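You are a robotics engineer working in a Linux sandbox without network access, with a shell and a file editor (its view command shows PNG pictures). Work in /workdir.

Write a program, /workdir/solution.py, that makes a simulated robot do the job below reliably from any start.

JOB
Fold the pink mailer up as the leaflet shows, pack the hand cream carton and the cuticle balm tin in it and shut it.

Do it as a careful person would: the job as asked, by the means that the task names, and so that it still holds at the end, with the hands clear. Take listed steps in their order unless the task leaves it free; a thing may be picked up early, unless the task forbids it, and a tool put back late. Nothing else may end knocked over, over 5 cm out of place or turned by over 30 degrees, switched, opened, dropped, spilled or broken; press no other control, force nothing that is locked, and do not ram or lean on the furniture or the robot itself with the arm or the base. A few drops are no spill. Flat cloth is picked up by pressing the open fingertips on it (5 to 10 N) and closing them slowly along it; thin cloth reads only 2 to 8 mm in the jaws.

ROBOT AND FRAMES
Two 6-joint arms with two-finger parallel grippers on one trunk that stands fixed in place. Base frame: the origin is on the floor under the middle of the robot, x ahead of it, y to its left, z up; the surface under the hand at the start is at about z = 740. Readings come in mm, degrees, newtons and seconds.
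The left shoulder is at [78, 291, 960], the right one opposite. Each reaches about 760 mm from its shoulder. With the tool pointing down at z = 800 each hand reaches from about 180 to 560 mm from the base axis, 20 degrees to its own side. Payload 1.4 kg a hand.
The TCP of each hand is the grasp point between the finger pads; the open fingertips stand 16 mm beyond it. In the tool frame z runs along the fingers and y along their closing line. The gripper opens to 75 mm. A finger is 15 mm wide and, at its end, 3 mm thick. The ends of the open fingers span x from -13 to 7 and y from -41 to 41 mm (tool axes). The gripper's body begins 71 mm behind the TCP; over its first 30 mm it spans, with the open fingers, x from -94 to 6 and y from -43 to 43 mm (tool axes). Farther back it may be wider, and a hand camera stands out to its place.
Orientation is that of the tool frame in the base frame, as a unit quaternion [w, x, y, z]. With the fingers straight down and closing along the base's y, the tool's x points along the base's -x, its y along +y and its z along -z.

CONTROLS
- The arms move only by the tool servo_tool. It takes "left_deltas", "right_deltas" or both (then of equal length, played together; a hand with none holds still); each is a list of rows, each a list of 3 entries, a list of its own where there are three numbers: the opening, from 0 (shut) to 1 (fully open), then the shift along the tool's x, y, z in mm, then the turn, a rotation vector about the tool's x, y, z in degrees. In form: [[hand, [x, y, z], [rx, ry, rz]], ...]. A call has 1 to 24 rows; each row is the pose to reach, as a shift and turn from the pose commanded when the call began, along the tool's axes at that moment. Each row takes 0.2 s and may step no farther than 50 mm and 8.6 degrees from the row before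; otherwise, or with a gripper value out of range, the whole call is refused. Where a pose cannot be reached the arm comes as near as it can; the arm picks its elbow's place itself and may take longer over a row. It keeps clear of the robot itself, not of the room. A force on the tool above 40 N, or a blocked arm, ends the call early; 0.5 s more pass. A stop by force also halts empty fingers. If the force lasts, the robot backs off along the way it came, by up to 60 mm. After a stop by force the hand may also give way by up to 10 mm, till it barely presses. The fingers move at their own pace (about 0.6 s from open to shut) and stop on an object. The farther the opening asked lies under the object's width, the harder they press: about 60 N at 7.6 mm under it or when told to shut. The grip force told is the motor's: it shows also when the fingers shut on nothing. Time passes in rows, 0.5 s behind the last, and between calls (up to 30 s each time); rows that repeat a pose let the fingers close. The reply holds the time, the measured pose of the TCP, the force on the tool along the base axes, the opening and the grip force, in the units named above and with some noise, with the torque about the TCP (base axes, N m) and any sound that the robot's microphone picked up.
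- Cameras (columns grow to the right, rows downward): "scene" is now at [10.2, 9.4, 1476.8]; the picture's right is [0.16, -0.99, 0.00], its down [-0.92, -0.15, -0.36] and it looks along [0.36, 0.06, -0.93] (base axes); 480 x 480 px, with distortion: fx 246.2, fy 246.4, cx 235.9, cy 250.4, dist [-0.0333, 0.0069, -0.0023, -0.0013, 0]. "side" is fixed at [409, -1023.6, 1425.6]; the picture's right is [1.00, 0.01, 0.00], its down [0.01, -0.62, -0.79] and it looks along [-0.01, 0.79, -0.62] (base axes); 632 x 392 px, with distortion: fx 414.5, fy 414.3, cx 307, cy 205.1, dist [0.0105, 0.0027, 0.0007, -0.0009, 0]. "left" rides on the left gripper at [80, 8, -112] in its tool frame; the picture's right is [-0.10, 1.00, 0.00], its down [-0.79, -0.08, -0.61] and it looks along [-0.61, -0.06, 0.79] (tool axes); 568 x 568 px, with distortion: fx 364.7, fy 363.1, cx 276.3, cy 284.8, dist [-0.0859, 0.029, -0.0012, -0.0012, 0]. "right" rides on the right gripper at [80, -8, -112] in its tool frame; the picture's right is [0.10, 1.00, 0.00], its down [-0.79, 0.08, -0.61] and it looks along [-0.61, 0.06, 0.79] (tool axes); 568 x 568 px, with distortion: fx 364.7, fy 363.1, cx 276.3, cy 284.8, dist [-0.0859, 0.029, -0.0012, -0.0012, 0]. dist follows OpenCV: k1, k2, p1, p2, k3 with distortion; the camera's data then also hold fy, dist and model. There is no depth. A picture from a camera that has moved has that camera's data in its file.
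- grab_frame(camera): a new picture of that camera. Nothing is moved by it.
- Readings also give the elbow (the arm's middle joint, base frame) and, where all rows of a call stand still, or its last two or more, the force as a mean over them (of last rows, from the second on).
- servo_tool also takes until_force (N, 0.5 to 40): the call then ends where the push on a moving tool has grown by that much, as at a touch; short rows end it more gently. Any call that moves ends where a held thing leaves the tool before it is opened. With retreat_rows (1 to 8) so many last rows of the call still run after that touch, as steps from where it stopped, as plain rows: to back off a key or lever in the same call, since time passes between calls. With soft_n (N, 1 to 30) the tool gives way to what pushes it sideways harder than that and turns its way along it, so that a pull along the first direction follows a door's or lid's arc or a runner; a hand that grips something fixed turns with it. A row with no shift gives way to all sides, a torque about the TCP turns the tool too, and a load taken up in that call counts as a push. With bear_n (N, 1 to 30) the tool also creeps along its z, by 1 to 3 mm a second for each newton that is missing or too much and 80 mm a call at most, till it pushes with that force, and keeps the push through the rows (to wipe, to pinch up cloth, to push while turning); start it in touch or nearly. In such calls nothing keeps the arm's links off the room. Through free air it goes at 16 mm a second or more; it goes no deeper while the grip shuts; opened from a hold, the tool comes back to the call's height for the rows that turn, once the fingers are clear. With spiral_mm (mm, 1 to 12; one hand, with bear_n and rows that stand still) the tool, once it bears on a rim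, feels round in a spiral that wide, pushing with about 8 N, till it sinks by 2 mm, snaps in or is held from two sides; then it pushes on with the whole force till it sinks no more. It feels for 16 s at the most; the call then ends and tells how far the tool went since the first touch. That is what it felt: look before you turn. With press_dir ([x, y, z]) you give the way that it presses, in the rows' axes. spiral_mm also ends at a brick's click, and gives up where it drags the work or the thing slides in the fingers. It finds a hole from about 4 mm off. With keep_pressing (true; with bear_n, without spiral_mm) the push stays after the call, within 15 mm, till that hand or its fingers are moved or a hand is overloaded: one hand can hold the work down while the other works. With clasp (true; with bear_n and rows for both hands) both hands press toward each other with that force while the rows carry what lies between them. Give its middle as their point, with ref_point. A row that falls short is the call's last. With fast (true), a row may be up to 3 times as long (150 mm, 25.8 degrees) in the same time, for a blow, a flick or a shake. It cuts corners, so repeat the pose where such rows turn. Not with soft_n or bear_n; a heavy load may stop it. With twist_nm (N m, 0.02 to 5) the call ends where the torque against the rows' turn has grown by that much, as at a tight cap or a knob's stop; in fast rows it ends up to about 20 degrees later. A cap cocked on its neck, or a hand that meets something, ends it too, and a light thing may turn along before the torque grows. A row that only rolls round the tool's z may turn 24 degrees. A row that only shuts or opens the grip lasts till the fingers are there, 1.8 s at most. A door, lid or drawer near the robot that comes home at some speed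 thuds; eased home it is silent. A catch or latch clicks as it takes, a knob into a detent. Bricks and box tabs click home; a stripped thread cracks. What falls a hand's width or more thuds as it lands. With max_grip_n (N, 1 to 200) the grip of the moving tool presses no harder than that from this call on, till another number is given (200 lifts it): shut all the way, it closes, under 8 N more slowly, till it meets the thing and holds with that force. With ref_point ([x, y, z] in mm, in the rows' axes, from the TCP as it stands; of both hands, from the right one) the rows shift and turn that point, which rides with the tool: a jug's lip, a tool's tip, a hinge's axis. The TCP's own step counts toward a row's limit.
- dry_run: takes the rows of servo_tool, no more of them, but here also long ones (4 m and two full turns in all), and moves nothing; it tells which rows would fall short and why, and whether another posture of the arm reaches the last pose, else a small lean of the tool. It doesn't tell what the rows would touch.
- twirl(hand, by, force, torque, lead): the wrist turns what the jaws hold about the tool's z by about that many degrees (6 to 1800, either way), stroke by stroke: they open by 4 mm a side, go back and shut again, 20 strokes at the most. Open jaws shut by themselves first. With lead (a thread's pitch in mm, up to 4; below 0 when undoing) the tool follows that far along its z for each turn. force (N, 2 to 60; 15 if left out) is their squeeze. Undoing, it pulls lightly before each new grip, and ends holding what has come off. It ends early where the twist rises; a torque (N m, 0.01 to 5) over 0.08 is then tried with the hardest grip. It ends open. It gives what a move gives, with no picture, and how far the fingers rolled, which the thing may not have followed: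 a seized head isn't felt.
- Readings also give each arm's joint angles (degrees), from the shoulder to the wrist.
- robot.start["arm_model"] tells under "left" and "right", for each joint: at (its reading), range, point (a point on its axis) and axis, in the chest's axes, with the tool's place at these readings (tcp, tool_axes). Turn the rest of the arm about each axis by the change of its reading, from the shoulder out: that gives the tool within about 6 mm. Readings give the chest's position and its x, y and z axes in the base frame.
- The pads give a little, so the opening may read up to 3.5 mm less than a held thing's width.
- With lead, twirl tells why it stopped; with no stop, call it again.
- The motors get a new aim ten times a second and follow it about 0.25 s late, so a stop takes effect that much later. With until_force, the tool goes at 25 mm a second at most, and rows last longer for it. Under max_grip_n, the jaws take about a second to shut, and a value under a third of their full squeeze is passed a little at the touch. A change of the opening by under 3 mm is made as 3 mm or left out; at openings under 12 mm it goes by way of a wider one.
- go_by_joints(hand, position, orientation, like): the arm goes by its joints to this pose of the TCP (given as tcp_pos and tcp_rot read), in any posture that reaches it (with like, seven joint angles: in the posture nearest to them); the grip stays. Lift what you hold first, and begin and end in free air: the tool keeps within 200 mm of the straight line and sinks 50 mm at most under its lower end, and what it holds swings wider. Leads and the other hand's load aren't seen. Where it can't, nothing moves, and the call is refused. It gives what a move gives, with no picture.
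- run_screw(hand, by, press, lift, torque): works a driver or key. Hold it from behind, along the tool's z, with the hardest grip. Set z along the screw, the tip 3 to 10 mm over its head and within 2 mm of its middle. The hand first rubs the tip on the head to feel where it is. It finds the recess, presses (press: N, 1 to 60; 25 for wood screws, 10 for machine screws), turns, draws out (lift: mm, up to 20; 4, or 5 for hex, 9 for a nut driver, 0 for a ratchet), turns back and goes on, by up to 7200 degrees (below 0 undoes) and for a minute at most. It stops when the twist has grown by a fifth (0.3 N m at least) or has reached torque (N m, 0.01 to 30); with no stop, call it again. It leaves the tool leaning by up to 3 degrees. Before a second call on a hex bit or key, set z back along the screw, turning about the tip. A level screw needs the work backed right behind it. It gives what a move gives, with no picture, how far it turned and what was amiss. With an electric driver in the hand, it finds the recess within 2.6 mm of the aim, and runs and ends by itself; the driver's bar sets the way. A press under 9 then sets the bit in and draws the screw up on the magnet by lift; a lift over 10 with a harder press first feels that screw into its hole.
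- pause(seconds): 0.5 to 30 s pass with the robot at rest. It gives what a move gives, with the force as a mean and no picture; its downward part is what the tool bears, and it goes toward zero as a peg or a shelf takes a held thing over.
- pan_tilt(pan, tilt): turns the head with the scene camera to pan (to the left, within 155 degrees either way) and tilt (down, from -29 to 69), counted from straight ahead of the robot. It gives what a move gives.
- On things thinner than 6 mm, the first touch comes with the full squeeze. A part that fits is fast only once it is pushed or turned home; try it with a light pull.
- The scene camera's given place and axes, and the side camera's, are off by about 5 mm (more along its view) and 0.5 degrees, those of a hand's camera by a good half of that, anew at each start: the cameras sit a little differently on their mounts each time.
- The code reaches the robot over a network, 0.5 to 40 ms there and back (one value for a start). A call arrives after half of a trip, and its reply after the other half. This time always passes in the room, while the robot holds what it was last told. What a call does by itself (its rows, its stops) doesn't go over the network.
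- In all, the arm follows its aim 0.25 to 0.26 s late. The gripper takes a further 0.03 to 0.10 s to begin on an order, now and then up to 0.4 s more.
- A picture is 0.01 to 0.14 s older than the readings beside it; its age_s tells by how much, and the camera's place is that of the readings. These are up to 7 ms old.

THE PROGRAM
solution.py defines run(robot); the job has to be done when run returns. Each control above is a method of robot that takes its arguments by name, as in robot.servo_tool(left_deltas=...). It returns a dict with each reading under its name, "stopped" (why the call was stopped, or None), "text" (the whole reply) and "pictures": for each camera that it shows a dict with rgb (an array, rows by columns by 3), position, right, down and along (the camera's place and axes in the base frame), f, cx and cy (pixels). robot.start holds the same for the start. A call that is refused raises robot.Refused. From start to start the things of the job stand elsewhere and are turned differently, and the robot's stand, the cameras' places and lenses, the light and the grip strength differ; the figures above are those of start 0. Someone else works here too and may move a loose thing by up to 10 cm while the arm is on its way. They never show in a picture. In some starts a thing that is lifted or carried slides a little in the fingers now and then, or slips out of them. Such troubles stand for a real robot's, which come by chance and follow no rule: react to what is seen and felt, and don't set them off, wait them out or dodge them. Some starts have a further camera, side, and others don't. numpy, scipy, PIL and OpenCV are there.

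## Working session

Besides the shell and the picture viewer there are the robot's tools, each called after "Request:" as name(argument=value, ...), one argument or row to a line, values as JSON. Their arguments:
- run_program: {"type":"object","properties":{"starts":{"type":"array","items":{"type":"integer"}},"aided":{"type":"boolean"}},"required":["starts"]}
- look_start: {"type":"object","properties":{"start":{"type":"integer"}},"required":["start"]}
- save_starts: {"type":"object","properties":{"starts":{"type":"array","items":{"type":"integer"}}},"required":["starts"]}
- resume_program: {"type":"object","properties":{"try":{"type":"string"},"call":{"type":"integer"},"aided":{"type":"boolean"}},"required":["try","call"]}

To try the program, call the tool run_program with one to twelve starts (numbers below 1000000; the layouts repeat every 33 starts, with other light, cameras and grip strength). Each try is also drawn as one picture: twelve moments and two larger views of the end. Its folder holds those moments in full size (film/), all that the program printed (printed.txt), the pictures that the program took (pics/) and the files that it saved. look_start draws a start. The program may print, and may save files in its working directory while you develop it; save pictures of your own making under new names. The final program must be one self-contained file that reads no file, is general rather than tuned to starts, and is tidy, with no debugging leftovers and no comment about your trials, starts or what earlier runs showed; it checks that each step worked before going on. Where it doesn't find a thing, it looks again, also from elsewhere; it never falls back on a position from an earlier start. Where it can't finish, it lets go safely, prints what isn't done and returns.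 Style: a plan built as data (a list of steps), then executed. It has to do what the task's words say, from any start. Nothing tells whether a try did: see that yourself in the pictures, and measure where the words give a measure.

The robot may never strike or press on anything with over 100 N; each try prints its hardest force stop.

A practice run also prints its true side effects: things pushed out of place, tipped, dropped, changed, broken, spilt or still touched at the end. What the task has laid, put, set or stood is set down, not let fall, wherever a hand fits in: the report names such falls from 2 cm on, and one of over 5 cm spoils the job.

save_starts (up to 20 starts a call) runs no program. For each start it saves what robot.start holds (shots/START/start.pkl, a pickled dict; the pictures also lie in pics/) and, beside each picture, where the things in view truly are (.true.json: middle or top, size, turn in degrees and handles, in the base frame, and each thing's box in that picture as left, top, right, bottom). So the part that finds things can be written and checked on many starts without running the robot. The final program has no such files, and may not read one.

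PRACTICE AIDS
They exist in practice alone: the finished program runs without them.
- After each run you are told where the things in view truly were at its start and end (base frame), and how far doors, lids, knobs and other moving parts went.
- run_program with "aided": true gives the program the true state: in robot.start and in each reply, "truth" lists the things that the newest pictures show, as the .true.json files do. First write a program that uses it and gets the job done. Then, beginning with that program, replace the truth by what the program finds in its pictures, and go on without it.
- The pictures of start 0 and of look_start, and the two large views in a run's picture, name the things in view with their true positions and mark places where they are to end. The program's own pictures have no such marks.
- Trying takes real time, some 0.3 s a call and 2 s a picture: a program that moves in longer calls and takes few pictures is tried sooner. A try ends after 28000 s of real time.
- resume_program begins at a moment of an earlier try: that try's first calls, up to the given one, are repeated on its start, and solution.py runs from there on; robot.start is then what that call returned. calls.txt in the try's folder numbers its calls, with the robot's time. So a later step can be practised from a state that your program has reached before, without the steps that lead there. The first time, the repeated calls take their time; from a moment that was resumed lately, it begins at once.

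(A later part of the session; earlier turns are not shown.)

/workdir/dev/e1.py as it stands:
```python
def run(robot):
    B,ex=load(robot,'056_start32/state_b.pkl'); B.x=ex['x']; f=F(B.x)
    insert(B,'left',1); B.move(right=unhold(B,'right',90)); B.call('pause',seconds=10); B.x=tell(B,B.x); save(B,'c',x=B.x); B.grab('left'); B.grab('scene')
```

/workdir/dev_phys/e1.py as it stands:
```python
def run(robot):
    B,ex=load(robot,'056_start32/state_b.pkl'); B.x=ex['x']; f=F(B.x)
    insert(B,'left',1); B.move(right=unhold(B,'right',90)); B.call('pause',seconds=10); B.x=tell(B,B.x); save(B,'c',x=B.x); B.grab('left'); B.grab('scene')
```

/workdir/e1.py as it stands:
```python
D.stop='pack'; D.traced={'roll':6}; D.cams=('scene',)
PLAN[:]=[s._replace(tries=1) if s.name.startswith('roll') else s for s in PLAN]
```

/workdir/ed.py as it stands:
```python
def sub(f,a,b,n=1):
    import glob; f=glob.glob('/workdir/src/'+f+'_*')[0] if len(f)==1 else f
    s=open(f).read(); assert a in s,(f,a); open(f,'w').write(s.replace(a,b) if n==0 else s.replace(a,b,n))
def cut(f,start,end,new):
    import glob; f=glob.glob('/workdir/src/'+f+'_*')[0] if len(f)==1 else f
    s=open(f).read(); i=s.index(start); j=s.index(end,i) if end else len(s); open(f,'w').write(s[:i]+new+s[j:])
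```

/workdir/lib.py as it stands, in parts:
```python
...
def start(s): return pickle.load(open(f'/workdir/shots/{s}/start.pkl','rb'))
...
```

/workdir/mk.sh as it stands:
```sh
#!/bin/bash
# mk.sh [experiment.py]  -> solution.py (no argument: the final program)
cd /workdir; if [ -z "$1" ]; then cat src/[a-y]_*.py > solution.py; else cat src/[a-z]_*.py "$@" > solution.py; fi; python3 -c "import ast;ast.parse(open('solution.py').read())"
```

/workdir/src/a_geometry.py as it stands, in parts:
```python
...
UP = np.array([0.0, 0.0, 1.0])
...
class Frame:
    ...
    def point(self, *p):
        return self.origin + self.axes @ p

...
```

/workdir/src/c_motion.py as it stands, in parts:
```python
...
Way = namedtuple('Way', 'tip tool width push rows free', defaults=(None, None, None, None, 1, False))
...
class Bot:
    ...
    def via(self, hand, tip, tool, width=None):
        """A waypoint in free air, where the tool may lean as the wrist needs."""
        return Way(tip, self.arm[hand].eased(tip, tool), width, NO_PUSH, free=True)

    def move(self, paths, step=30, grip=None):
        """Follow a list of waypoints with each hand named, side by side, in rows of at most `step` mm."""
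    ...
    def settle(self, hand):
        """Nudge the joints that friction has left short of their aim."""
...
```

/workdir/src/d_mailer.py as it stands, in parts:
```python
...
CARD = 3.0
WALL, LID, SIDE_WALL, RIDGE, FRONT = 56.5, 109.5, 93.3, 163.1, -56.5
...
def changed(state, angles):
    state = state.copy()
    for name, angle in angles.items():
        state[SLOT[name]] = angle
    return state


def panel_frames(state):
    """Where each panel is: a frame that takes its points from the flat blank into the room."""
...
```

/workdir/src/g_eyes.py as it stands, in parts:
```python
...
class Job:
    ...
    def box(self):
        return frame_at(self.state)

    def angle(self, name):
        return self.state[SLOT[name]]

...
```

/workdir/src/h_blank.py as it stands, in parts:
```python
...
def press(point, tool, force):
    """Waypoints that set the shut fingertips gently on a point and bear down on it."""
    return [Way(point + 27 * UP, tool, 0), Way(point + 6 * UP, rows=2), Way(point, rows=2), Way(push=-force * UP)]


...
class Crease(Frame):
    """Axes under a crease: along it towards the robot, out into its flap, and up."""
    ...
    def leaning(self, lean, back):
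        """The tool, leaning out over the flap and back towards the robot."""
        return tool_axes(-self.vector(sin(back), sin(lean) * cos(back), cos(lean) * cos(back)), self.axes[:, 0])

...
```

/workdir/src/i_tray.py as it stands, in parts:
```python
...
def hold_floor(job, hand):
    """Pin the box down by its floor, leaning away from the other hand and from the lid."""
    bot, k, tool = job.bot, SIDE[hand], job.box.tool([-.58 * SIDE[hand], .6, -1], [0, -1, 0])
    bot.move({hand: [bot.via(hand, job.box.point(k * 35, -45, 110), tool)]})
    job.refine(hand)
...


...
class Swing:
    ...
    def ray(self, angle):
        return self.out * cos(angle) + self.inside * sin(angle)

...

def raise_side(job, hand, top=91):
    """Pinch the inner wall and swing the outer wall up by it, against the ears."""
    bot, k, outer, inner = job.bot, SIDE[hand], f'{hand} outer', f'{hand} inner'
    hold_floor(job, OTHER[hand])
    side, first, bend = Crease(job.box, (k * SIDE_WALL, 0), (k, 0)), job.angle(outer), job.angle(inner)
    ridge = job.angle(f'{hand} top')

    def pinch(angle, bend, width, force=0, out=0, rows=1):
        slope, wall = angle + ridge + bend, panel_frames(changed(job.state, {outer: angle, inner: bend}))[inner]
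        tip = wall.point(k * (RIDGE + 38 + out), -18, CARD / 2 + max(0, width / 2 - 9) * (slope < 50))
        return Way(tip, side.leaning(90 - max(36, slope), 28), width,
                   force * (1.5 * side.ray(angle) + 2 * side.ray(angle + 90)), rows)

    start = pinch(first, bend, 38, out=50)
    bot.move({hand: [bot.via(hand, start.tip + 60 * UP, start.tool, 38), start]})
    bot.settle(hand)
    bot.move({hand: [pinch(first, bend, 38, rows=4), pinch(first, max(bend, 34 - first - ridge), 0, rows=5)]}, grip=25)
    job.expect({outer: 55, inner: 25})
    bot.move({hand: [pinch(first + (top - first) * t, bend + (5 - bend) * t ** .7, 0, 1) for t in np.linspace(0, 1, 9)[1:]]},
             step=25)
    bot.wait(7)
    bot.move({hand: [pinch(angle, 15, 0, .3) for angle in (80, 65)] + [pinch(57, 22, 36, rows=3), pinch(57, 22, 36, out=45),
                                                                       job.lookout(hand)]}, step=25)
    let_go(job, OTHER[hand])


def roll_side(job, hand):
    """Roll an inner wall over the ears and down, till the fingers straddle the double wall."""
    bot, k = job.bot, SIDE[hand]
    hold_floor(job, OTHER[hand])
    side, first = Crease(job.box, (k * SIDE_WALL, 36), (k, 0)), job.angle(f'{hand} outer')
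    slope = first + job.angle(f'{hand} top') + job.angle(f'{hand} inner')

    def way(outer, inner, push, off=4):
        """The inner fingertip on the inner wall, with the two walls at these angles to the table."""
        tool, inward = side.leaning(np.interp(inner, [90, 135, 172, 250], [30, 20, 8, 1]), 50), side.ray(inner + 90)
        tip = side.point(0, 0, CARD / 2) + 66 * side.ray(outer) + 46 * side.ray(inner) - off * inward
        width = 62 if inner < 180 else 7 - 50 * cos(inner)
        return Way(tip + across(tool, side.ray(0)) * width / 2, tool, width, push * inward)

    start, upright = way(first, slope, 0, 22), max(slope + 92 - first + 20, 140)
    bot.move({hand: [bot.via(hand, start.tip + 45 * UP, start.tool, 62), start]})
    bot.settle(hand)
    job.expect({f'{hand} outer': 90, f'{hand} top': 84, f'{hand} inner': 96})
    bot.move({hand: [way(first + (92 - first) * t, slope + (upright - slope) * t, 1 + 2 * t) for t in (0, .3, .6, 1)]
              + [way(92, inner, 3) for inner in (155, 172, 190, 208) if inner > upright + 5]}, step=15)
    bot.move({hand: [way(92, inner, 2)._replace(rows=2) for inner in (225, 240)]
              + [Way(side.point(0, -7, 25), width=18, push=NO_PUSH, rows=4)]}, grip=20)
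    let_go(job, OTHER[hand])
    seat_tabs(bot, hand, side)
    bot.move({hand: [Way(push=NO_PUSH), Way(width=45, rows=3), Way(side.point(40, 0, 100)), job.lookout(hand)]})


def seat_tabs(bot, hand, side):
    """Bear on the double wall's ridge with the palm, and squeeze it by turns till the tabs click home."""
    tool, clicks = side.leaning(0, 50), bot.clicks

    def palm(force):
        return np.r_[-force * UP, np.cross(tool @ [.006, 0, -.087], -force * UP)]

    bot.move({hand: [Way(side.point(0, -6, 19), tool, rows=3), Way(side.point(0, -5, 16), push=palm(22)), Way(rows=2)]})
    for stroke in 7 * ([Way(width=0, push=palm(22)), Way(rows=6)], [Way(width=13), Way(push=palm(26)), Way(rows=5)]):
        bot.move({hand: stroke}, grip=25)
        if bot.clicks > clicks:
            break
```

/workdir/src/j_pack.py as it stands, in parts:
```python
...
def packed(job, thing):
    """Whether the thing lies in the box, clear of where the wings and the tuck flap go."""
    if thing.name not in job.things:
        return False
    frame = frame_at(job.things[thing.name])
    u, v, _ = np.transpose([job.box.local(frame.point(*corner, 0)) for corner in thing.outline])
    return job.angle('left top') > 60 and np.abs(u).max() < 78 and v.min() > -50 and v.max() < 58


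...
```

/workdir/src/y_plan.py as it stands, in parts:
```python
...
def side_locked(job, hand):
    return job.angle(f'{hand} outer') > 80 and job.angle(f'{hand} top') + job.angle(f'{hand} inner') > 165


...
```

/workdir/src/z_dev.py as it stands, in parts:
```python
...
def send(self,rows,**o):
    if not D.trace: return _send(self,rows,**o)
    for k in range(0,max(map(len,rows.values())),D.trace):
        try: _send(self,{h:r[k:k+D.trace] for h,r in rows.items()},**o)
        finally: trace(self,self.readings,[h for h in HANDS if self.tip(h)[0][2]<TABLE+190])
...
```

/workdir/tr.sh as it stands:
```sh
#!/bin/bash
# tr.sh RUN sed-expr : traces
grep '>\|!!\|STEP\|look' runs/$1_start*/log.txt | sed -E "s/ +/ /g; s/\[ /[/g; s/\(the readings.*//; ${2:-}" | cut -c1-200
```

```bash
cd /workdir; ./tr.sh 067 's/(tuck)[=~][0-9]+ //g' | grep '[lr]\[-\?[6-9][0-9] [-0-9]* [0-9]\{1,2\}\]\|STEP\|look\|!!' | sed -E 's/ [lr]\[-?[0-9]{1,2} -?[0-9] [0-9]\][^w]*w0//' | cut -c1-170
```

```text
300 STEP fold the left ears in t=550
318 look 2.2s [427.5 2.4 271.3] err[-1.1 -1.3 -0.4] front~77 back~67 LFE=86 LBE=87 LI=38 RI=33
318 STEP fold the right ears in t=607
336 look 2.2s [425.5 2.5 268.3] err[-1.7 -0. 0.2] front~76 back~66 LFE=86 LBE=87 LI=38 RFE=87 RBE=92(+3) RI=34
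336 STEP set the walls upright t=667
348 look 1.7s [425.5 2.5 268.3] err[-0.8 -0.3 0.1] front~84 back~82 LFE=86 LBE=87 LI=38 RFE=87 RBE=92 RI=34
348 STEP raise the left side t=701
365 look 1.5s [427.5 4.4 268.3] err[-1. -0.8 -0.2] front~83 back~82 LFE=86 LBE=87 LO=50 LI=25 RFE=87 RBE~94 RI=34
365 STEP raise the right side t=742
379 look 1.4s [428.5 3.4 268.3] err[-0.8 -0.7 0. ] front~83 back~82 LFE=86(+3) LBE=87 LO=50 LI=25 RFE=87 RBE=92 RO=50 RI=22
379 STEP roll the left side in t=781
404 > [427.5 3.4 268.3] front=83 back=82 LFE=90 LBE=90 LO=90 LT=11 LI=63 RFE=87 RBE=92 RO=50 | l[-79 30 82] d[0.8 5.1 13.2] w62
406 > [427.5 3.4 268.3] front=83 back=82 LFE=89 LBE=89 LO=88 LT=12 LI=120 RFE=87 RBE=92 RO=50 | l[-78 29 43] d[5.6 4.7 11.3] w53
408 > [427.5 3.4 268.3] front=83 back=82 LFE=89 LBE=89 LO=88 LT=10 LI=126 RFE=87 RBE=92 RO=50 | l[-79 29 39] d[8.1 4.9 13.2] w50
410 > [427.5 3.4 268.3] front=83 back=82 LFE=90 LBE=90 LO=90 LT=19 LI=134 RFE=87 RBE=92 RO=50 | l[-79 35 28] d[9.2 1.8 10.5] w30
412 > [427.5 3.4 268.3] front=83 back=82 LFE=90 LBE=90 LO=90 LT=31 LI=130 RFE=87 RBE=92 RO=50 | l[-82 35 28] d[4.1 1 8.7] w23
414 > [428.5 3.4 268.3] front=83 back=82 LFE=90 LBE=90 LO=90 LT=42 LI=125 RFE=87 RBE=92 RO=50 | l[-85 35 27] d[1.7 1.4 8.2] w18 r[3 -12 62] d[-0.6 2.6 -0.9] w0
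415 !! ['stopped in row 1 (left hand): the held thing left the tool; the commanded pose is now the measured one']
416 > [428.5 3.4 268.3] front=83 back=82 LFE=90 LBE=90 LO=90 LT=42 LI=125 RFE=87 RBE=92 RO=50 | l[-85 35 28] d[0 0 -0] w18 r[14 -19 76] d[-0 0 -0] w0
 save(job); log('STEP',step.name,f"t={job.bot.readings['t']:.0f}"); _attempt(job,step)
```

```bash
cd /workdir; sed -i 's/    if not D.trace: return _send(self,rows,\*\*o)/    if not D.trace or not rows: return _send(self,rows,**o)/' src/z_dev.py; ./mk.sh e1.py
```

```text
(no output)
```

Request:
resume_program(
  try="runs/067_start28",
  call=379,
  aided=true,
)

```text
start 28: the program ran to its end; ended at 913 s after 176 calls; force stops 0; side effects: none; picture: runs/068_start28/film.png
truly, at the start (base frame, mm): pink mailer middle [454.0, 17.0, 741.0], turned -60.0 degrees; hand cream carton middle [680.0, 358.0, 750.0], turned -60.0 degrees; pink mailer inside top [458.0, 19.0, 743.0], turned -60.0 degrees; cuticle balm tin middle [566.0, -309.0, 749.0], turned -163.0 degrees; pink mailer front wall middle [378.0, -27.0, 741.0], turned to 0.0 degrees (shut 90.0, open 0.0); pink mailer right front ear middle [437.0, -126.0, 741.0], turned to -0.0 degrees (shut 90.0, open 0.0); pink mailer left front ear middle [322.0, 73.0, 741.0], turned to -0.0 degrees (shut 90.0, open 0.0); pink mailer right outer wall middle [517.0, -91.0, 741.0], turned to -0.0 degrees (shut 90.0, open 0.0); pink mailer right wall top middle [534.0, -121.0, 741.0], turned to 0.0 degrees (shut 90.0, open 0.0); pink mailer left outer wall middle [392.0, 125.0, 741.0], turned to -0.0 degrees (shut 90.0, open 0.0); pink mailer left inner wall middle [357.0, 185.0, 741.0], turned to 0.0 degrees (shut 90.0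, open 0.0); pink mailer right inner wall middle [551.0, -151.0, 741.0], turned to 0.0 degrees (shut 90.0, open 0.0); pink mailer left wall top middle [374.0, 156.0, 741.0], turned to 0.0 degrees (shut 90.0, open 0.0); pink mailer back wall middle [530.0, 61.0, 741.0], turned to -0.0 degrees (shut 90.0, open 0.0); pink mailer right back ear middle [587.0, -39.0, 741.0], turned to 0.0 degrees (shut 90.0, open 0.0); pink mailer left back ear middle [472.0, 160.0, 741.0], turned to 0.0 degrees (shut 90.0, open 0.0)
truly, at the end (base frame, mm): pink mailer middle [434.0, 8.0, 741.0], turned -91.0 degrees; hand cream carton middle [364.0, 397.0, 750.0], turned 19.0 degrees; pink mailer inside top [438.0, 8.0, 743.0], turned -91.0 degrees; cuticle balm tin middle [386.0, -385.0, 749.0], turned -180.0 degrees; pink mailer right inner wall middle [433.0, -140.0, 798.0], turned to 60.4 degrees (shut 90.0, open 0.0); pink mailer right wall top middle [433.0, -147.0, 766.0], turned to 25.6 degrees (shut 90.0, open 0.0)
truly, parts that move: pink mailer front wall turns from 90 (shut) to 0 (open) degrees: 0 at the start, 0 to 92.4 on the way, 90.9 at the end; pink mailer right front ear turns from 90 (shut) to 0 (open) degrees: -0 at the start, -0.8 to 147.1 on the way, 87.1 at the end; pink mailer left front ear turns from 90 (shut) to 0 (open) degrees: -0 at the start, -0.8 to 145.9 on the way, 89.5 at the end; pink mailer right outer wall turns from 90 (shut) to 0 (open) degrees: -0 at the start, -0 to 90.5 on the way, 20.7 at the end; pink mailer right wall top turns from 90 (shut) to 0 (open) degrees: 0 at the start, -2.7 to 43.1 on the way, 25.6 at the end; pink mailer left outer wall turns from 90 (shut) to 0 (open) degrees: -0 at the start, -0 to 90.5 on the way, 89.6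 at the end; pink mailer left inner wall turns from 90 (shut) to 0 (open) degrees: 0 at the start, 0 to 132.7 on the way, 99.8 at the end; pink mailer right inner wall turns from 90 (shut) to 0 (open) degrees: 0 at the start, 0 to 113.2 on the way, 60.4 at the end
roll the left side in: stopped in row 6 (left hand): the arm was blocked (hand on something outside); the commanded pose is now the measured one
roll the right side in: stopped in row 6 (right hand): the arm was blocked (hand on something outside); the commanded pose is now the measured one
Stopped: could not roll the right side in. Not done: roll the right side in; pack the hand cream carton; pack the cuticle balm tin; fold the left wing; fold the right wing; fold the tuck flap; shut the lid.
```

```bash
cd /workdir; ./tr.sh 068 's/(tuck|LFE|LBE|RFE|RBE)[=~][0-9]+ //g' | grep '[lr]\[-\?[6-9][0-9] [-0-9]* [0-9]\{1,2\}\]\|STEP\|look\|!!' | sed -E 's/ [lr]\[-?[0-9]{1,2} -?[0-9] [0-9]\][^w]*w0//' | cut -c1-170
```

```text
379 STEP roll the left side in t=781
410 > [429.5 4.4 268.3] front=83 back=82 LO=90 LT=10 LI=63 RO=50 | l[-77 29 82] d[1.9 6.6 13.9] w62
412 > [429.5 4.4 268.3] front=83 back=82 LO=88 LT=12 LI=120 RO=50 | l[-79 27 43] d[5 4.6 11.3] w53
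414 > [429.5 4.4 268.3] front=83 back=82 LO=89 LT=10 LI=128 RO=50 | l[-80 28 37] d[7.3 5 11.3] w50
416 > [429.5 4.4 268.3] front=83 back=82 LO=90 LT=22 LI=132 RO=50 | l[-80 33 28] d[7.5 2.1 10.4] w28
418 > [429.5 4.4 268.3] front=83 back=82 LO=90 LT=37 LI=128 RO=50 | l[-83 34 27] d[2 1.3 8 ] w20
420 > [429.5 4.4 268.3] front=83 back=82 LO=90 LT=41 LI=125 RO=50 | l[-84 34 27] d[1.6 1.2 7.6] w18 r[3 -15 62] d[-0.8 1.4 -1.7] w0
422 > [429.5 3.4 268.3] front=83 back=82 LO=90 LT=42 LI=125 RI=22 | l[-85 34 27] d[1.6 1.3 7.5] w18 r[61 -72 133] d[-2.6 -0.5 1.5] w0
423 !! ['stopped in row 6 (left hand): the held thing left the tool; the commanded pose is now the measured one']
425 > [435.5 1.3 268.3] front=83 back=82 LO=90 LT=49 LI=120 RI=22 | l[-81 31 21] d[36.4 59.3 66.5] w18 r[59 -77 133] d[0 0 0.1] w0
427 > [435.5 1.3 268.3] front=83 back=82 LO=89 LT=74 LI=98 RI=22 | l[-87 26 11] d[53.1 91.5 84.2] w18 r[59 -77 133] d[0 0 0.1] w0
429 > [435.5 0.3 267.3] front=83 back=82 LO=90 LT=69 LI=109 RI=22 | l[-88 24 11] d[53.4 91.1 84.3] w10 r[60 -76 133] d[0 0 0.1] w0
431 > [435.5 0.3 267.3] front=83 back=82 LO=90 LT=69 LI=110 RI=22 | l[-88 24 11] d[53.5 91.1 84.4] w10 r[60 -76 133] d[0 0 0.1] w0
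433 > [434.5 0.3 267.3] front=83 back=82 LO=90 LT=70 LI=108 RI=22 | l[-88 24 10] d[64.5 108 93.5] w13 r[60 -75 133] d[0 0 0.1] w0
435 > [434.5 0.3 267.3] front=83 back=82 LO=90 LT=70 LI=108 RI=22 | l[-88 24 10] d[64.5 108 93.5] w13 r[60 -75 133] d[0 0 0.1] w0
437 > [435.5 0.3 267.3] front=83 back=83 LO=90 LT=70 LI=110 RI=22 | l[-89 27 16] d[44.2 77.4 75.6] w9 r[60 -76 133] d[0 0 0.1] w0
439 > [435.5 0.3 267.3] front=83 back=83 LO=90 LT=70 LI=110 RI=22 | l[-89 27 16] d[44.2 77.4 75.6] w9 r[60 -76 133] d[0 0 0.1] w0
440 !! ['heard: click, click', 'stopped in row 6 (left hand): the arm was blocked (hand on something outside); the commanded pose is now the measured one']
441 > [434.5 0.3 267.3] front=88 back=88 LO=90 LT=80 LI=100 RI=22 | l[-87 36 25] d[0 0 -0] w13 r[60 -76 133] d[-0 -0 -0] w0
443 > [434.5 0.3 267.3] front=88 back=88 LO=90 LT=80 LI=100 RI=22 | l[-86 36 25] d[0.4 0.1 -0 ] w13 r[60 -75 133] d[0.6 -0.1 -0.8] w20
445 > [434.5 0.3 267.3] front=88 back=88 LO=90 LT=80 LI=100 RI=22 | l[-86 36 25] d[0.5 0 -0 ] w13 r[81 -99 173] d[-2.8 1.4 0.5] w20
447 > [435.5 0.3 267.3] front=88 back=88 LO=90 LT=80 LI=100 | l[-86 35 25] d[0.4 0.1 -0 ] w13
449 > [433.5 4.4 266.3] front=88 back=88 LO=90 LT=80 LI=100 | l[-79 36 25] d[1.9 0.1 -0 ] w33
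451 > [431.5 5.4 266.3] front=88 back=88 LO=90 LT=80 LI=100 | l[-83 -10 43] d[-1.5 -5.6 -15.9] w33
462 look 1.7s [431.5 5.4 266.3] err[-0.3 -0.8 0. ] front~88 back~88 LO=90 LT=80(-7) LI=100(+19) RO=46 RI=22
462 STEP roll the right side in t=842
493 > [436.4 -0.7 266.3] front=88 back=88 LO=90 LI=100 RO=71 RI=29 | l[6 -14 2] d[49.5 59.1 67.5] w0 r[86 28 89] d[9.2 9.9 20.4] w63
496 !! ['stopped in row 1 (right hand): the held thing left the tool; the commanded pose is now the measured one']
502 > [440.4 -2.7 266.3] front=88 back=88 LO=90 LT=80 LI=100 RO=19 RT=42 RI=113 | l[5 -17 2] d[49.2 60.8 67.9] w0 r[73 25 23] d[-9.3 2.2 5.2] w27
504 > [440.4 -2.7 266.3] front=88 back=88 LO=90 LT=80 LI=100 RO=16 RT=38 RI=102 | l[5 -17 2] d[49.2 60.8 67.9] w0 r[72 24 23] d[-7.8 -0.3 1.8] w18
506 > [437.4 -1.7 267.3] front=88 back=88 LO=90 LT=80 LI=100 RO=16 RT=38 RI=102 | l[-8 -30 53] d[0.7 -5.6 -10.3] w0 r[73 26 24] d[-8.2 -0.5 2.1] w18
508 > [437.4 -0.7 267.3] front=88 back=88 LO=90 LT=80 LI=100 RO=15 RT=38 RI=102 | l[-69 -77 127] d[-0.5 0.1 -5.4] w0 r[74 26 24] d[-8.1 -0.5 2.1] w18
510 > [437.4 -0.7 267.3] front=90 back=88 LO=90 LT=80 LI=100 RO=13 RT=38 RI=102 | l[-69 -78 127] d[-0.6 -0.2 -5.2] w0 r[72 24 12] d[-50.9 49.6 61.1] w18
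512 > [436.4 -0.7 267.3] front=91 back=88 LO=90 LT=80 LI=100 RO=12 RT=37 RI=100 | l[-69 -77 127] d[-0.7 -0.3 -5.3] w0 r[79 23 6] d[-74.7 82.7 84.4] w18
514 > [429.5 3.4 271.3] front=91 back=88 LO=90 LT=80 LI=100 RO=8 RT=38 RI=101 | l[-70 -65 127] d[-0.8 -0.4 -5.4] w0 r[86 23 6] d[-72.7 82.2 83.7] w3
516 > [429.5 3.4 271.3] front=91 back=88 LO=90 LT=80 LI=100 RO=8 RT=38 RI=101 | l[-70 -65 127] d[-0.8 -0.4 -5.4] w0 r[86 23 6] d[-72.8 82.1 83.7] w3
518 > [429.5 3.4 271.3] front=91 back=88 LO=90 LT=80 LI=100 RO=8 RT=37 RI=99 | l[-70 -65 127] d[-1.1 -0.6 -5.5] w0 r[86 22 4] d[-86.6 97.8 93 ] w13
520 > [429.5 3.4 271.3] front=91 back=88 LO=90 LT=80 LI=100 RO=8 RT=37 RI=99 | l[-70 -65 127] d[-1.1 -0.6 -5.6] w0 r[86 22 4] d[-86.6 97.7 93 ] w13
522 > [429.5 3.4 271.3] front=91 back=88 LO=90 LT=80 LI=100 RO=8 RT=38 RI=101 | l[-70 -65 127] d[-1.2 -0.7 -5.6] w0 r[85 25 9] d[-62.8 69.1 73.2] w2
524 > [429.5 3.4 271.3] front=91 back=88 LO=90 LT=80 LI=100 RO=8 RT=38 RI=101 | l[-70 -65 127] d[-1.2 -0.7 -5.6] w0 r[85 25 9] d[-62.8 69.1 73.2] w2
525 !! ['stopped in row 6 (right hand): the arm was blocked (hand on something outside); the commanded pose is now the measured one']
526 > [428.5 4.4 271.3] front=91 back=88 LO=90 LT=80 LI=100 RO=20 RT=26 RI=60 | l[-70 -64 127] d[0 0 -0] w0 r[86 34 19] d[-0 -0 -0] w13
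528 > [428.5 4.4 271.3] front=91 back=88 LO=90 LT=80 LI=100 RO=20 RT=26 RI=60 | l[-70 -63 127] d[-0.5 -0.4 -0.6] w20 r[85 33 18] d[0.1 -1 -1.5] w13
530 > [428.5 4.4 271.3] front=91 back=88 LT=80 LI=100 RO=20 RT=26 RI=60 | l[-94 -83 170] d[-0.2 2 -0.1] w20 r[85 33 18] d[-0 -1 -1.5] w13
532 > [428.5 4.4 271.3] front=91 back=88 LO=90 LT=80 LI=100 RO=20 RT=26 RI=60 | r[85 33 18] d[-0 -1 -1.5] w13
534 > [427.5 3.4 272.3] front=91 back=88 LO=90 LT=80 LI=100 RO=20 RT=26 RI=60 | r[82 33 17] d[-1 -0.1 1.1] w33
536 > [419.5 2.5 268.3] front=91 back=88 LO=90 LT=79 LI=100 RO=21 RT=26 RI=60 | r[79 -4 36] d[-1.2 -8.8 -17.3] w33
547 look 1.7s [419.5 2.5 268.3] err[-0.9 -0.8 0.2] front~91 back~88 LO=90 LT=79 LI=100 RO=21 RT=26(-25) RI=60(+26)
```

```bash
cd /workdir; ./tr.sh 068 's/(LFE|LBE|LO|LT|LI)[=~][0-9]+ //g' | awk '($1>=396 && $1<=410) || ($1>=464 && $1<=502)' | cut -c1-190; ls runs/068_start28/pics | grep -n "_scene.png" | tr '\n' ' ' | cut -c1-900
```

```text
396 > [429.5 4.4 268.3] front=83 back=82 RFE=87 RBE=92 RO=50 | l[-201 24 130] d[0.5 1 5.9] w65 r[-5 -3 3] d[-57.3 61.4 77 ] w0
398 > [429.5 4.4 268.3] front=83 back=82 RFE=87 RBE=92 RO=50 | l[-194 36 74] d[1.4 4 5.9] w62 r[-5 -3 3] d[-57.3 61.4 77 ] w0
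400 > [429.5 4.4 268.3] front=83 back=82 RFE=87 RBE=92 RO=50 | l[-194 33 73] d[0.1 -0.1 -4.7] w62 r[-5 -3 3] d[-57.4 61.4 77 ] w0
402 > [429.5 4.4 268.3] front=83 back=82 RFE=87 RBE=92 RO=50 | l[-195 36 77] d[-0.8 -4.2 -7.4] w62 r[-5 -3 3] d[-57.3 61.4 77 ] w0
404 > [429.5 4.4 268.3] front=83 back=82 RFE=87 RBE=92 RO=50 | l[-196 36 76] d[-0.7 3.8 5.8] w62 r[-5 -3 3] d[-57.4 61.4 77 ] w0
406 > [429.5 4.4 268.3] front=83 back=82 RFE=87 RBE=92 RO=50 | l[-195 35 75] d[-1.8 4.9 6.6] w62 r[-5 -3 3] d[-57.4 61.4 77 ] w0
408 > [429.5 4.4 268.3] front=83 back=82 RFE=87 RBE=92 RO=50 | l[-135 33 95] d[-5 -2.6 -6.6] w62 r[-5 -3 3] d[-57.4 61.4 77 ] w0
410 > [429.5 4.4 268.3] front=83 back=82 RFE=87 RBE=92 RO=50 | l[-77 29 82] d[1.9 6.6 13.9] w62 r[-5 -3 3] d[-57.4 61.4 77 ] w0
464 > [431.5 5.4 266.3] front=88 tuck=24 RI=22 | l[-141 -61 148] d[-3 -1.8 -5.2] w75
466 > [431.5 5.4 266.3] front=88 back=88 tuck=24 RFE=87 RI=22 | l[-51 -53 104] d[-0.2 -4.4 -7 ] w75
468 > [431.5 5.4 266.3] front=88 back=88 tuck=24 RFE=87 RI=22 | l[-36 -53 97] d[-0.8 -5.4 -6.2] w75
471 > [431.5 5.4 266.3] front=88 back=88 RFE=87 RBE=92 RO=46 | l[6 -13 13] d[-5.3 -15 -16.9] w0
473 > [436.5 0.3 266.3] front=88 back=88 RFE=87 RBE=92 RO=46 | l[8 -11 5] d[19.9 19.9 32.2] w0
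475 > [436.5 0.3 266.3] front=88 back=88 RFE=87 RBE=92 RO=46 | l[7 -14 2] d[49.3 59.2 67.6] w0
477 > [436.4 -0.7 266.3] front=88 back=88 RFE=87 RBE=92 RO=46 RI=22 | l[6 -14 2] d[49.6 59 67.5] w0 r[225 -10 162] d[-0.7 2.3 4 ] w69
479 > [436.4 -0.7 266.3] front=88 back=88 RFE=87 RBE=92 RI=22 | l[6 -14 2] d[49.6 59 67.5] w0 r[208 20 128] d[0.5 1.3 5.2] w66
481 > [436.4 -0.7 266.3] front=88 back=88 RFE=87 RBE=92 RO=37 RI=24 | l[6 -14 2] d[49.6 59 67.5] w0 r[199 30 68] d[0.5 1.7 6.9] w63
483 > [436.4 -0.7 266.3] front=88 back=88 RFE=87 RBE=92 RO=36 RI=24 | l[6 -14 2] d[49.7 59 67.5] w0 r[200 27 64] d[2.1 -3 1.7] w63
485 > [436.4 -0.7 266.3] front=88 back=88 RFE=87 RBE=92 RO=37 RI=23 | l[6 -14 2] d[49.7 59 67.6] w0 r[198 30 67] d[2.2 -6.2 -7.7] w63
487 > [436.4 -0.7 266.3] front=88 back=88 RFE=87 RBE=92 RO=38 RI=23 | l[6 -14 2] d[49.7 59 67.5] w0 r[197 32 69] d[-1.1 -4.8 -0.6] w63
489 > [436.4 -0.7 266.3] front=88 back=88 RFE=87 RBE=92 RO=37 RI=23 | l[6 -14 2] d[49.7 59 67.6] w0 r[200 32 68] d[-1.8 1.9 3.8] w63
491 > [436.4 -0.7 266.3] front=88 back=88 RFE=87 RBE=92 RO=42 RI=23 | l[6 -14 2] d[49.7 59 67.6] w0 r[133 28 94] d[2.4 -3.9 -7 ] w63
493 > [436.4 -0.7 266.3] front=88 back=88 RFE=88 RBE=92 RO=71 RI=29 | l[6 -14 2] d[49.5 59.1 67.5] w0 r[86 28 89] d[9.2 9.9 20.4] w63
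495 > [436.5 0.3 266.3] front=88 back=88 RFE=87 RBE=83 RO=38 RT=14 RI=74 | l[7 -14 2] d[49.5 59.2 67.5] w0 r[117 32 55] d[33.2 14.2 20.9] w55
496 !! ['stopped in row 1 (right hand): the held thing left the tool; the commanded pose is now the measured one']
498 > [440.4 -2.7 266.3] front=88 back=87 RFE=87 RBE=82 RO=40 RT=21 RI=71 | l[4 -16 2] d[49.1 61.9 68.2] w0 r[118 31 59] d[-2 0.6 0.6] w51
500 > [440.4 -2.7 266.3] front=88 back=87 RFE=87 RBE=80 RO=31 RT=43 RI=82 | l[5 -17 2] d[49.3 60.8 67.8] w0 r[115 31 49] d[31.1 16.5 21.3] w51
502 > [440.4 -2.7 266.3] front=88 back=88 RFE=94 RBE=105 RO=19 RT=42 RI=113 | l[5 -17 2] d[49.2 60.8 67.9] w0 r[73 25 23] d[-9.3 2.2 5.2] w27
2:430_scene.png 4:432_scene.png 6:434_scene.png 8:436_scene.png 12:439_scene.png 14:441_scene.png 16:443_scene.png 18:445_scene.png 20:447_scene.png 22:449_scene.png 24:451_scene.png 26:453_scene.png 28:455_scene.png 30:457_scene.png 32:459_scene.png 34:461_scene.png 36:463_scene.png 38:465_scene.png 40:467_scene.png 42:469_scene.png 44:471_scene.png 46:473_scene.png 48:476_scene.png 50:478_scene.png 52:480_scene.png 54:482_scene.png 56:484_scene.png 58:486_scene.png 60:488_scene.png 62:490_scene.png 64:492_scene.png 66:494_scene.png 68:496_scene.png 70:498_scene.png 72:500_scene.png 74:502_scene.png 76:504_scene.png 78:506_scene.png 80:508_scene.png 82:510_scene.png 88:513_scene.png 90:515_scene.png 92:517_scene.png 94:519_scene.png 98:522_scene.png 100:524_scene.png 102:526_scene.png 104:528_scene.png 106:530_scene.png 108:532_scene.png 110:534_scene.png 112:536_scene.png 114:538_scene
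```

```bash
cd /workdir; python3 - <<'E'
exec(open('ed.py').read())
sub('i','''    bot.move({hand: [Way(job.box.point(k * 12, -25, 80), tool, 0, rows=3), Way(job.box.point(-k * 6, -4, 50))]
              + press(job.box.point(-k * 9, 0, CARD + 2), tool, 12)})''','''    bot.move({hand: [Way(job.box.point(k * 12, -25, 80), tool, 0, rows=3), Way(job.box.point(-k * 6, -4, 50)),
                     Way(job.box.point(-k * 9, 0, 28), rows=2)]})
    bot.settle(hand)
    bot.move({hand: press(job.box.point(-k * 9, 0, CARD + 2), tool, 12)[1:]})''')
sub('i','''    side, first, bend = Crease(job.box, (k * SIDE_WALL, 0), (k, 0)), job.angle(outer), job.angle(inner)
    ridge = job.angle(f'{hand} top')
''','''    side, first, bend = Crease(job.box, (k * SIDE_WALL, 0), (k, 0)), job.angle(outer), inner_bend(job, hand)
''')
sub('i','''        slope, wall = angle + ridge + bend, panel_frames(changed(job.state, {outer: angle, inner: bend}))[inner]
        tip = wall.point(k * (RIDGE + 38 + out), -18, CARD / 2 + max(0, width / 2 - 9) * (slope < 50))
''','''        slope = angle + bend
        tip = (side.point(18, 0, CARD / 2) + 70 * side.ray(angle) + (38 + out) * side.ray(slope)
               + max(0, width / 2 - 9) * (slope < 50) * side.ray(slope + 90))
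''')
sub('i','max(bend, 34 - first - ridge)','max(bend, 34 - first)')
sub('i','def raise_side','''def inner_bend(job, hand):
    """The angle between a side's outer and inner wall, which two creases share."""
    return job.angle(f'{hand} top') + job.angle(f'{hand} inner')


def raise_side''')
sub('i',"""    slope = first + job.angle(f'{hand} top') + job.angle(f'{hand} inner')
""","""    slope, upright = first + inner_bend(job, hand), 92 + max(inner_bend(job, hand) + 5, 48)
""")
sub('i',"""    start, upright = way(first, slope, 0, 22), max(slope + 92 - first + 20, 140)
    bot.move({hand: [bot.via(hand, start.tip + 45 * UP, start.tool, 62), start]})
    bot.settle(hand)
""","""    start = way(first, slope, 0, 55)
    bot.move({hand: [bot.via(hand, start.tip + 40 * UP, start.tool, 62), start, way(first, slope, 0, 25)._replace(rows=2)]})
    bot.settle(hand)
""")
sub('i',"[30, 20, 8, 1]), 50)","[30, 20, 8, 1]), 51)")
cut('i',"    tool, clicks = side.leaning(0, 50)",None,'''    tool, clicks = side.leaning(0, 52), bot.clicks
    palm = np.r_[-25 * UP, np.cross(tool @ [.006, 0, -.087], -25 * UP)]
    bot.move({hand: [Way(side.point(0, -6, 21), tool, rows=3)]})
    for width in [18] + 7 * [0, 13]:
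        with suppress(Trouble):
            bot.move({hand: [Way(side.point(0, -5, 18), tool, width, palm), Way(rows=6)]}, grip=25)
        if bot.clicks > clicks:
            break


''')
sub('y',"job.angle(f'{hand} top') + job.angle(f'{hand} inner') > 165","inner_bend(job, hand) > 160")
sub('j',"job.angle('left top') > 60 and","side_locked(job, 'left') and")
E
python3 fake.py 3 | cut -c1-260 | grep  '~~ r[oa]\|TROUB'; ./mk.sh e1.py
```

```text
  ~~ raise the left side r rail/front 3[-13,-2,4]
  ~~ raise the right side l rail/front 3[13,-2,4]
  ~~ roll the left side in r rail/front 3[-13,-2,4]
  ~~ roll the left side in l rail/LFE -1[-88,35,14]
  ~~ roll the right side in l rail/front 3[13,-2,4]
  ~~ roll the right side in r rail/RFE -1[88,35,14]
```

Request:
resume_program(
  try="runs/067_start28",
  call=379,
  aided=true,
)

```text
start 28: the program ran to its end; ended at 809 s after 40 calls; force stops 0; side effects: none; picture: runs/069_start28/film.png
truly, at the start (base frame, mm): pink mailer middle [454.0, 17.0, 741.0], turned -60.0 degrees; hand cream carton middle [680.0, 358.0, 750.0], turned -60.0 degrees; pink mailer inside top [458.0, 19.0, 743.0], turned -60.0 degrees; cuticle balm tin middle [566.0, -309.0, 749.0], turned -163.0 degrees; pink mailer front wall middle [378.0, -27.0, 741.0], turned to 0.0 degrees (shut 90.0, open 0.0); pink mailer right front ear middle [437.0, -126.0, 741.0], turned to -0.0 degrees (shut 90.0, open 0.0); pink mailer left front ear middle [322.0, 73.0, 741.0], turned to -0.0 degrees (shut 90.0, open 0.0); pink mailer right outer wall middle [517.0, -91.0, 741.0], turned to -0.0 degrees (shut 90.0, open 0.0); pink mailer right wall top middle [534.0, -121.0, 741.0], turned to 0.0 degrees (shut 90.0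, open 0.0); pink mailer left outer wall middle [392.0, 125.0, 741.0], turned to -0.0 degrees (shut 90.0, open 0.0); pink mailer left inner wall middle [357.0, 185.0, 741.0], turned to 0.0 degrees (shut 90.0, open 0.0); pink mailer right inner wall middle [551.0, -151.0, 741.0], turned to 0.0 degrees (shut 90.0, open 0.0); pink mailer left wall top middle [374.0, 156.0, 741.0], turned to 0.0 degrees (shut 90.0, open 0.0); pink mailer back wall middle [530.0, 61.0, 741.0], turned to -0.0 degrees (shut 90.0, open 0.0); pink mailer right back ear middle [587.0, -39.0, 741.0], turned to 0.0 degrees (shut 90.0, open 0.0); pink mailer left back ear middle [472.0, 160.0, 741.0], turned to 0.0 degrees (shut 90.0, open 0.0)
truly, at the end (base frame, mm): pink mailer middle [443.0, 9.0, 741.0], turned -91.0 degrees; hand cream carton middle [364.0, 397.0, 750.0], turned 19.0 degrees; pink mailer inside top [447.0, 9.0, 743.0], turned -91.0 degrees; cuticle balm tin middle [386.0, -385.0, 749.0], turned -180.0 degrees; pink mailer right inner wall middle [441.0, -139.0, 824.0], turned to 22.4 degrees (shut 90.0, open 0.0); pink mailer left inner wall middle [445.0, 157.0, 824.0], turned to 24.8 degrees (shut 90.0, open 0.0)
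truly, parts that move: pink mailer front wall turns from 90 (shut) to 0 (open) degrees: 0 at the start, 0 to 83.2 on the way, 83.2 at the end; pink mailer right front ear turns from 90 (shut) to 0 (open) degrees: -0 at the start, -0 to 87 on the way, 87 at the end; pink mailer left front ear turns from 90 (shut) to 0 (open) degrees: -0 at the start, -0 to 86.2 on the way, 86.2 at the end; pink mailer right outer wall turns from 90 (shut) to 0 (open) degrees: -0 at the start, -0 to 49.9 on the way, 49.6 at the end; pink mailer right wall top turns from 90 (shut) to 0 (open) degrees: 0 at the start, -0.4 to 0 on the way, -0.4 at the end; pink mailer left outer wall turns from 90 (shut) to 0 (open) degrees: -0 at the start, -0 to 49.7 on the way, 49.5 at the end; pink mailer left inner wall turns from 90 (shut) to 0 (open) degrees: 0 at the start, 0 to 24.8 on the way, 24.8 at the end; pink mailer right inner wall turns from 90 (shut) to 0 (open) degrees: 0 at the start, 0 to 22.4 on the way, 22.4 at the end
roll the left side in: stopped in row 2 (right hand): the arm was blocked (hand on something outside); the commanded pose is now the measured one
Stopped: could not roll the left side in. Not done: roll the left side in; roll the right side in; pack the hand cream carton; pack the cuticle balm tin; fold the left wing; fold the right wing; fold the tuck flap; shut the lid.
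```

```bash
cd /workdir; ./tr.sh 069 's/(tuck|LFE|LBE|RFE|RBE)[=~][0-9]+ //g' | grep '[lr]\[-\?[6-9][0-9] [-0-9]* [0-9]\{1,2\}\]\|STEP\|look\|!!' | sed -E 's/ [lr]\[-?[0-9]{1,2} -?[0-9]+ ([0-9]|1[0-9][0-9])\][^w]*w0//' | cut -c1-150
```

```text
379 STEP roll the left side in t=781
395 !! ['stopped in row 2 (right hand): the arm was blocked (hand on something outside); the commanded pose is now the measured one']
411 look 0.9s [428.5 3.4 268.3] err[-0.3 0.2 0. ] front~83 back~82 LFE=86(+3) LO=50 LI=25 RFE=87(+3) RO=50 RI=22
```

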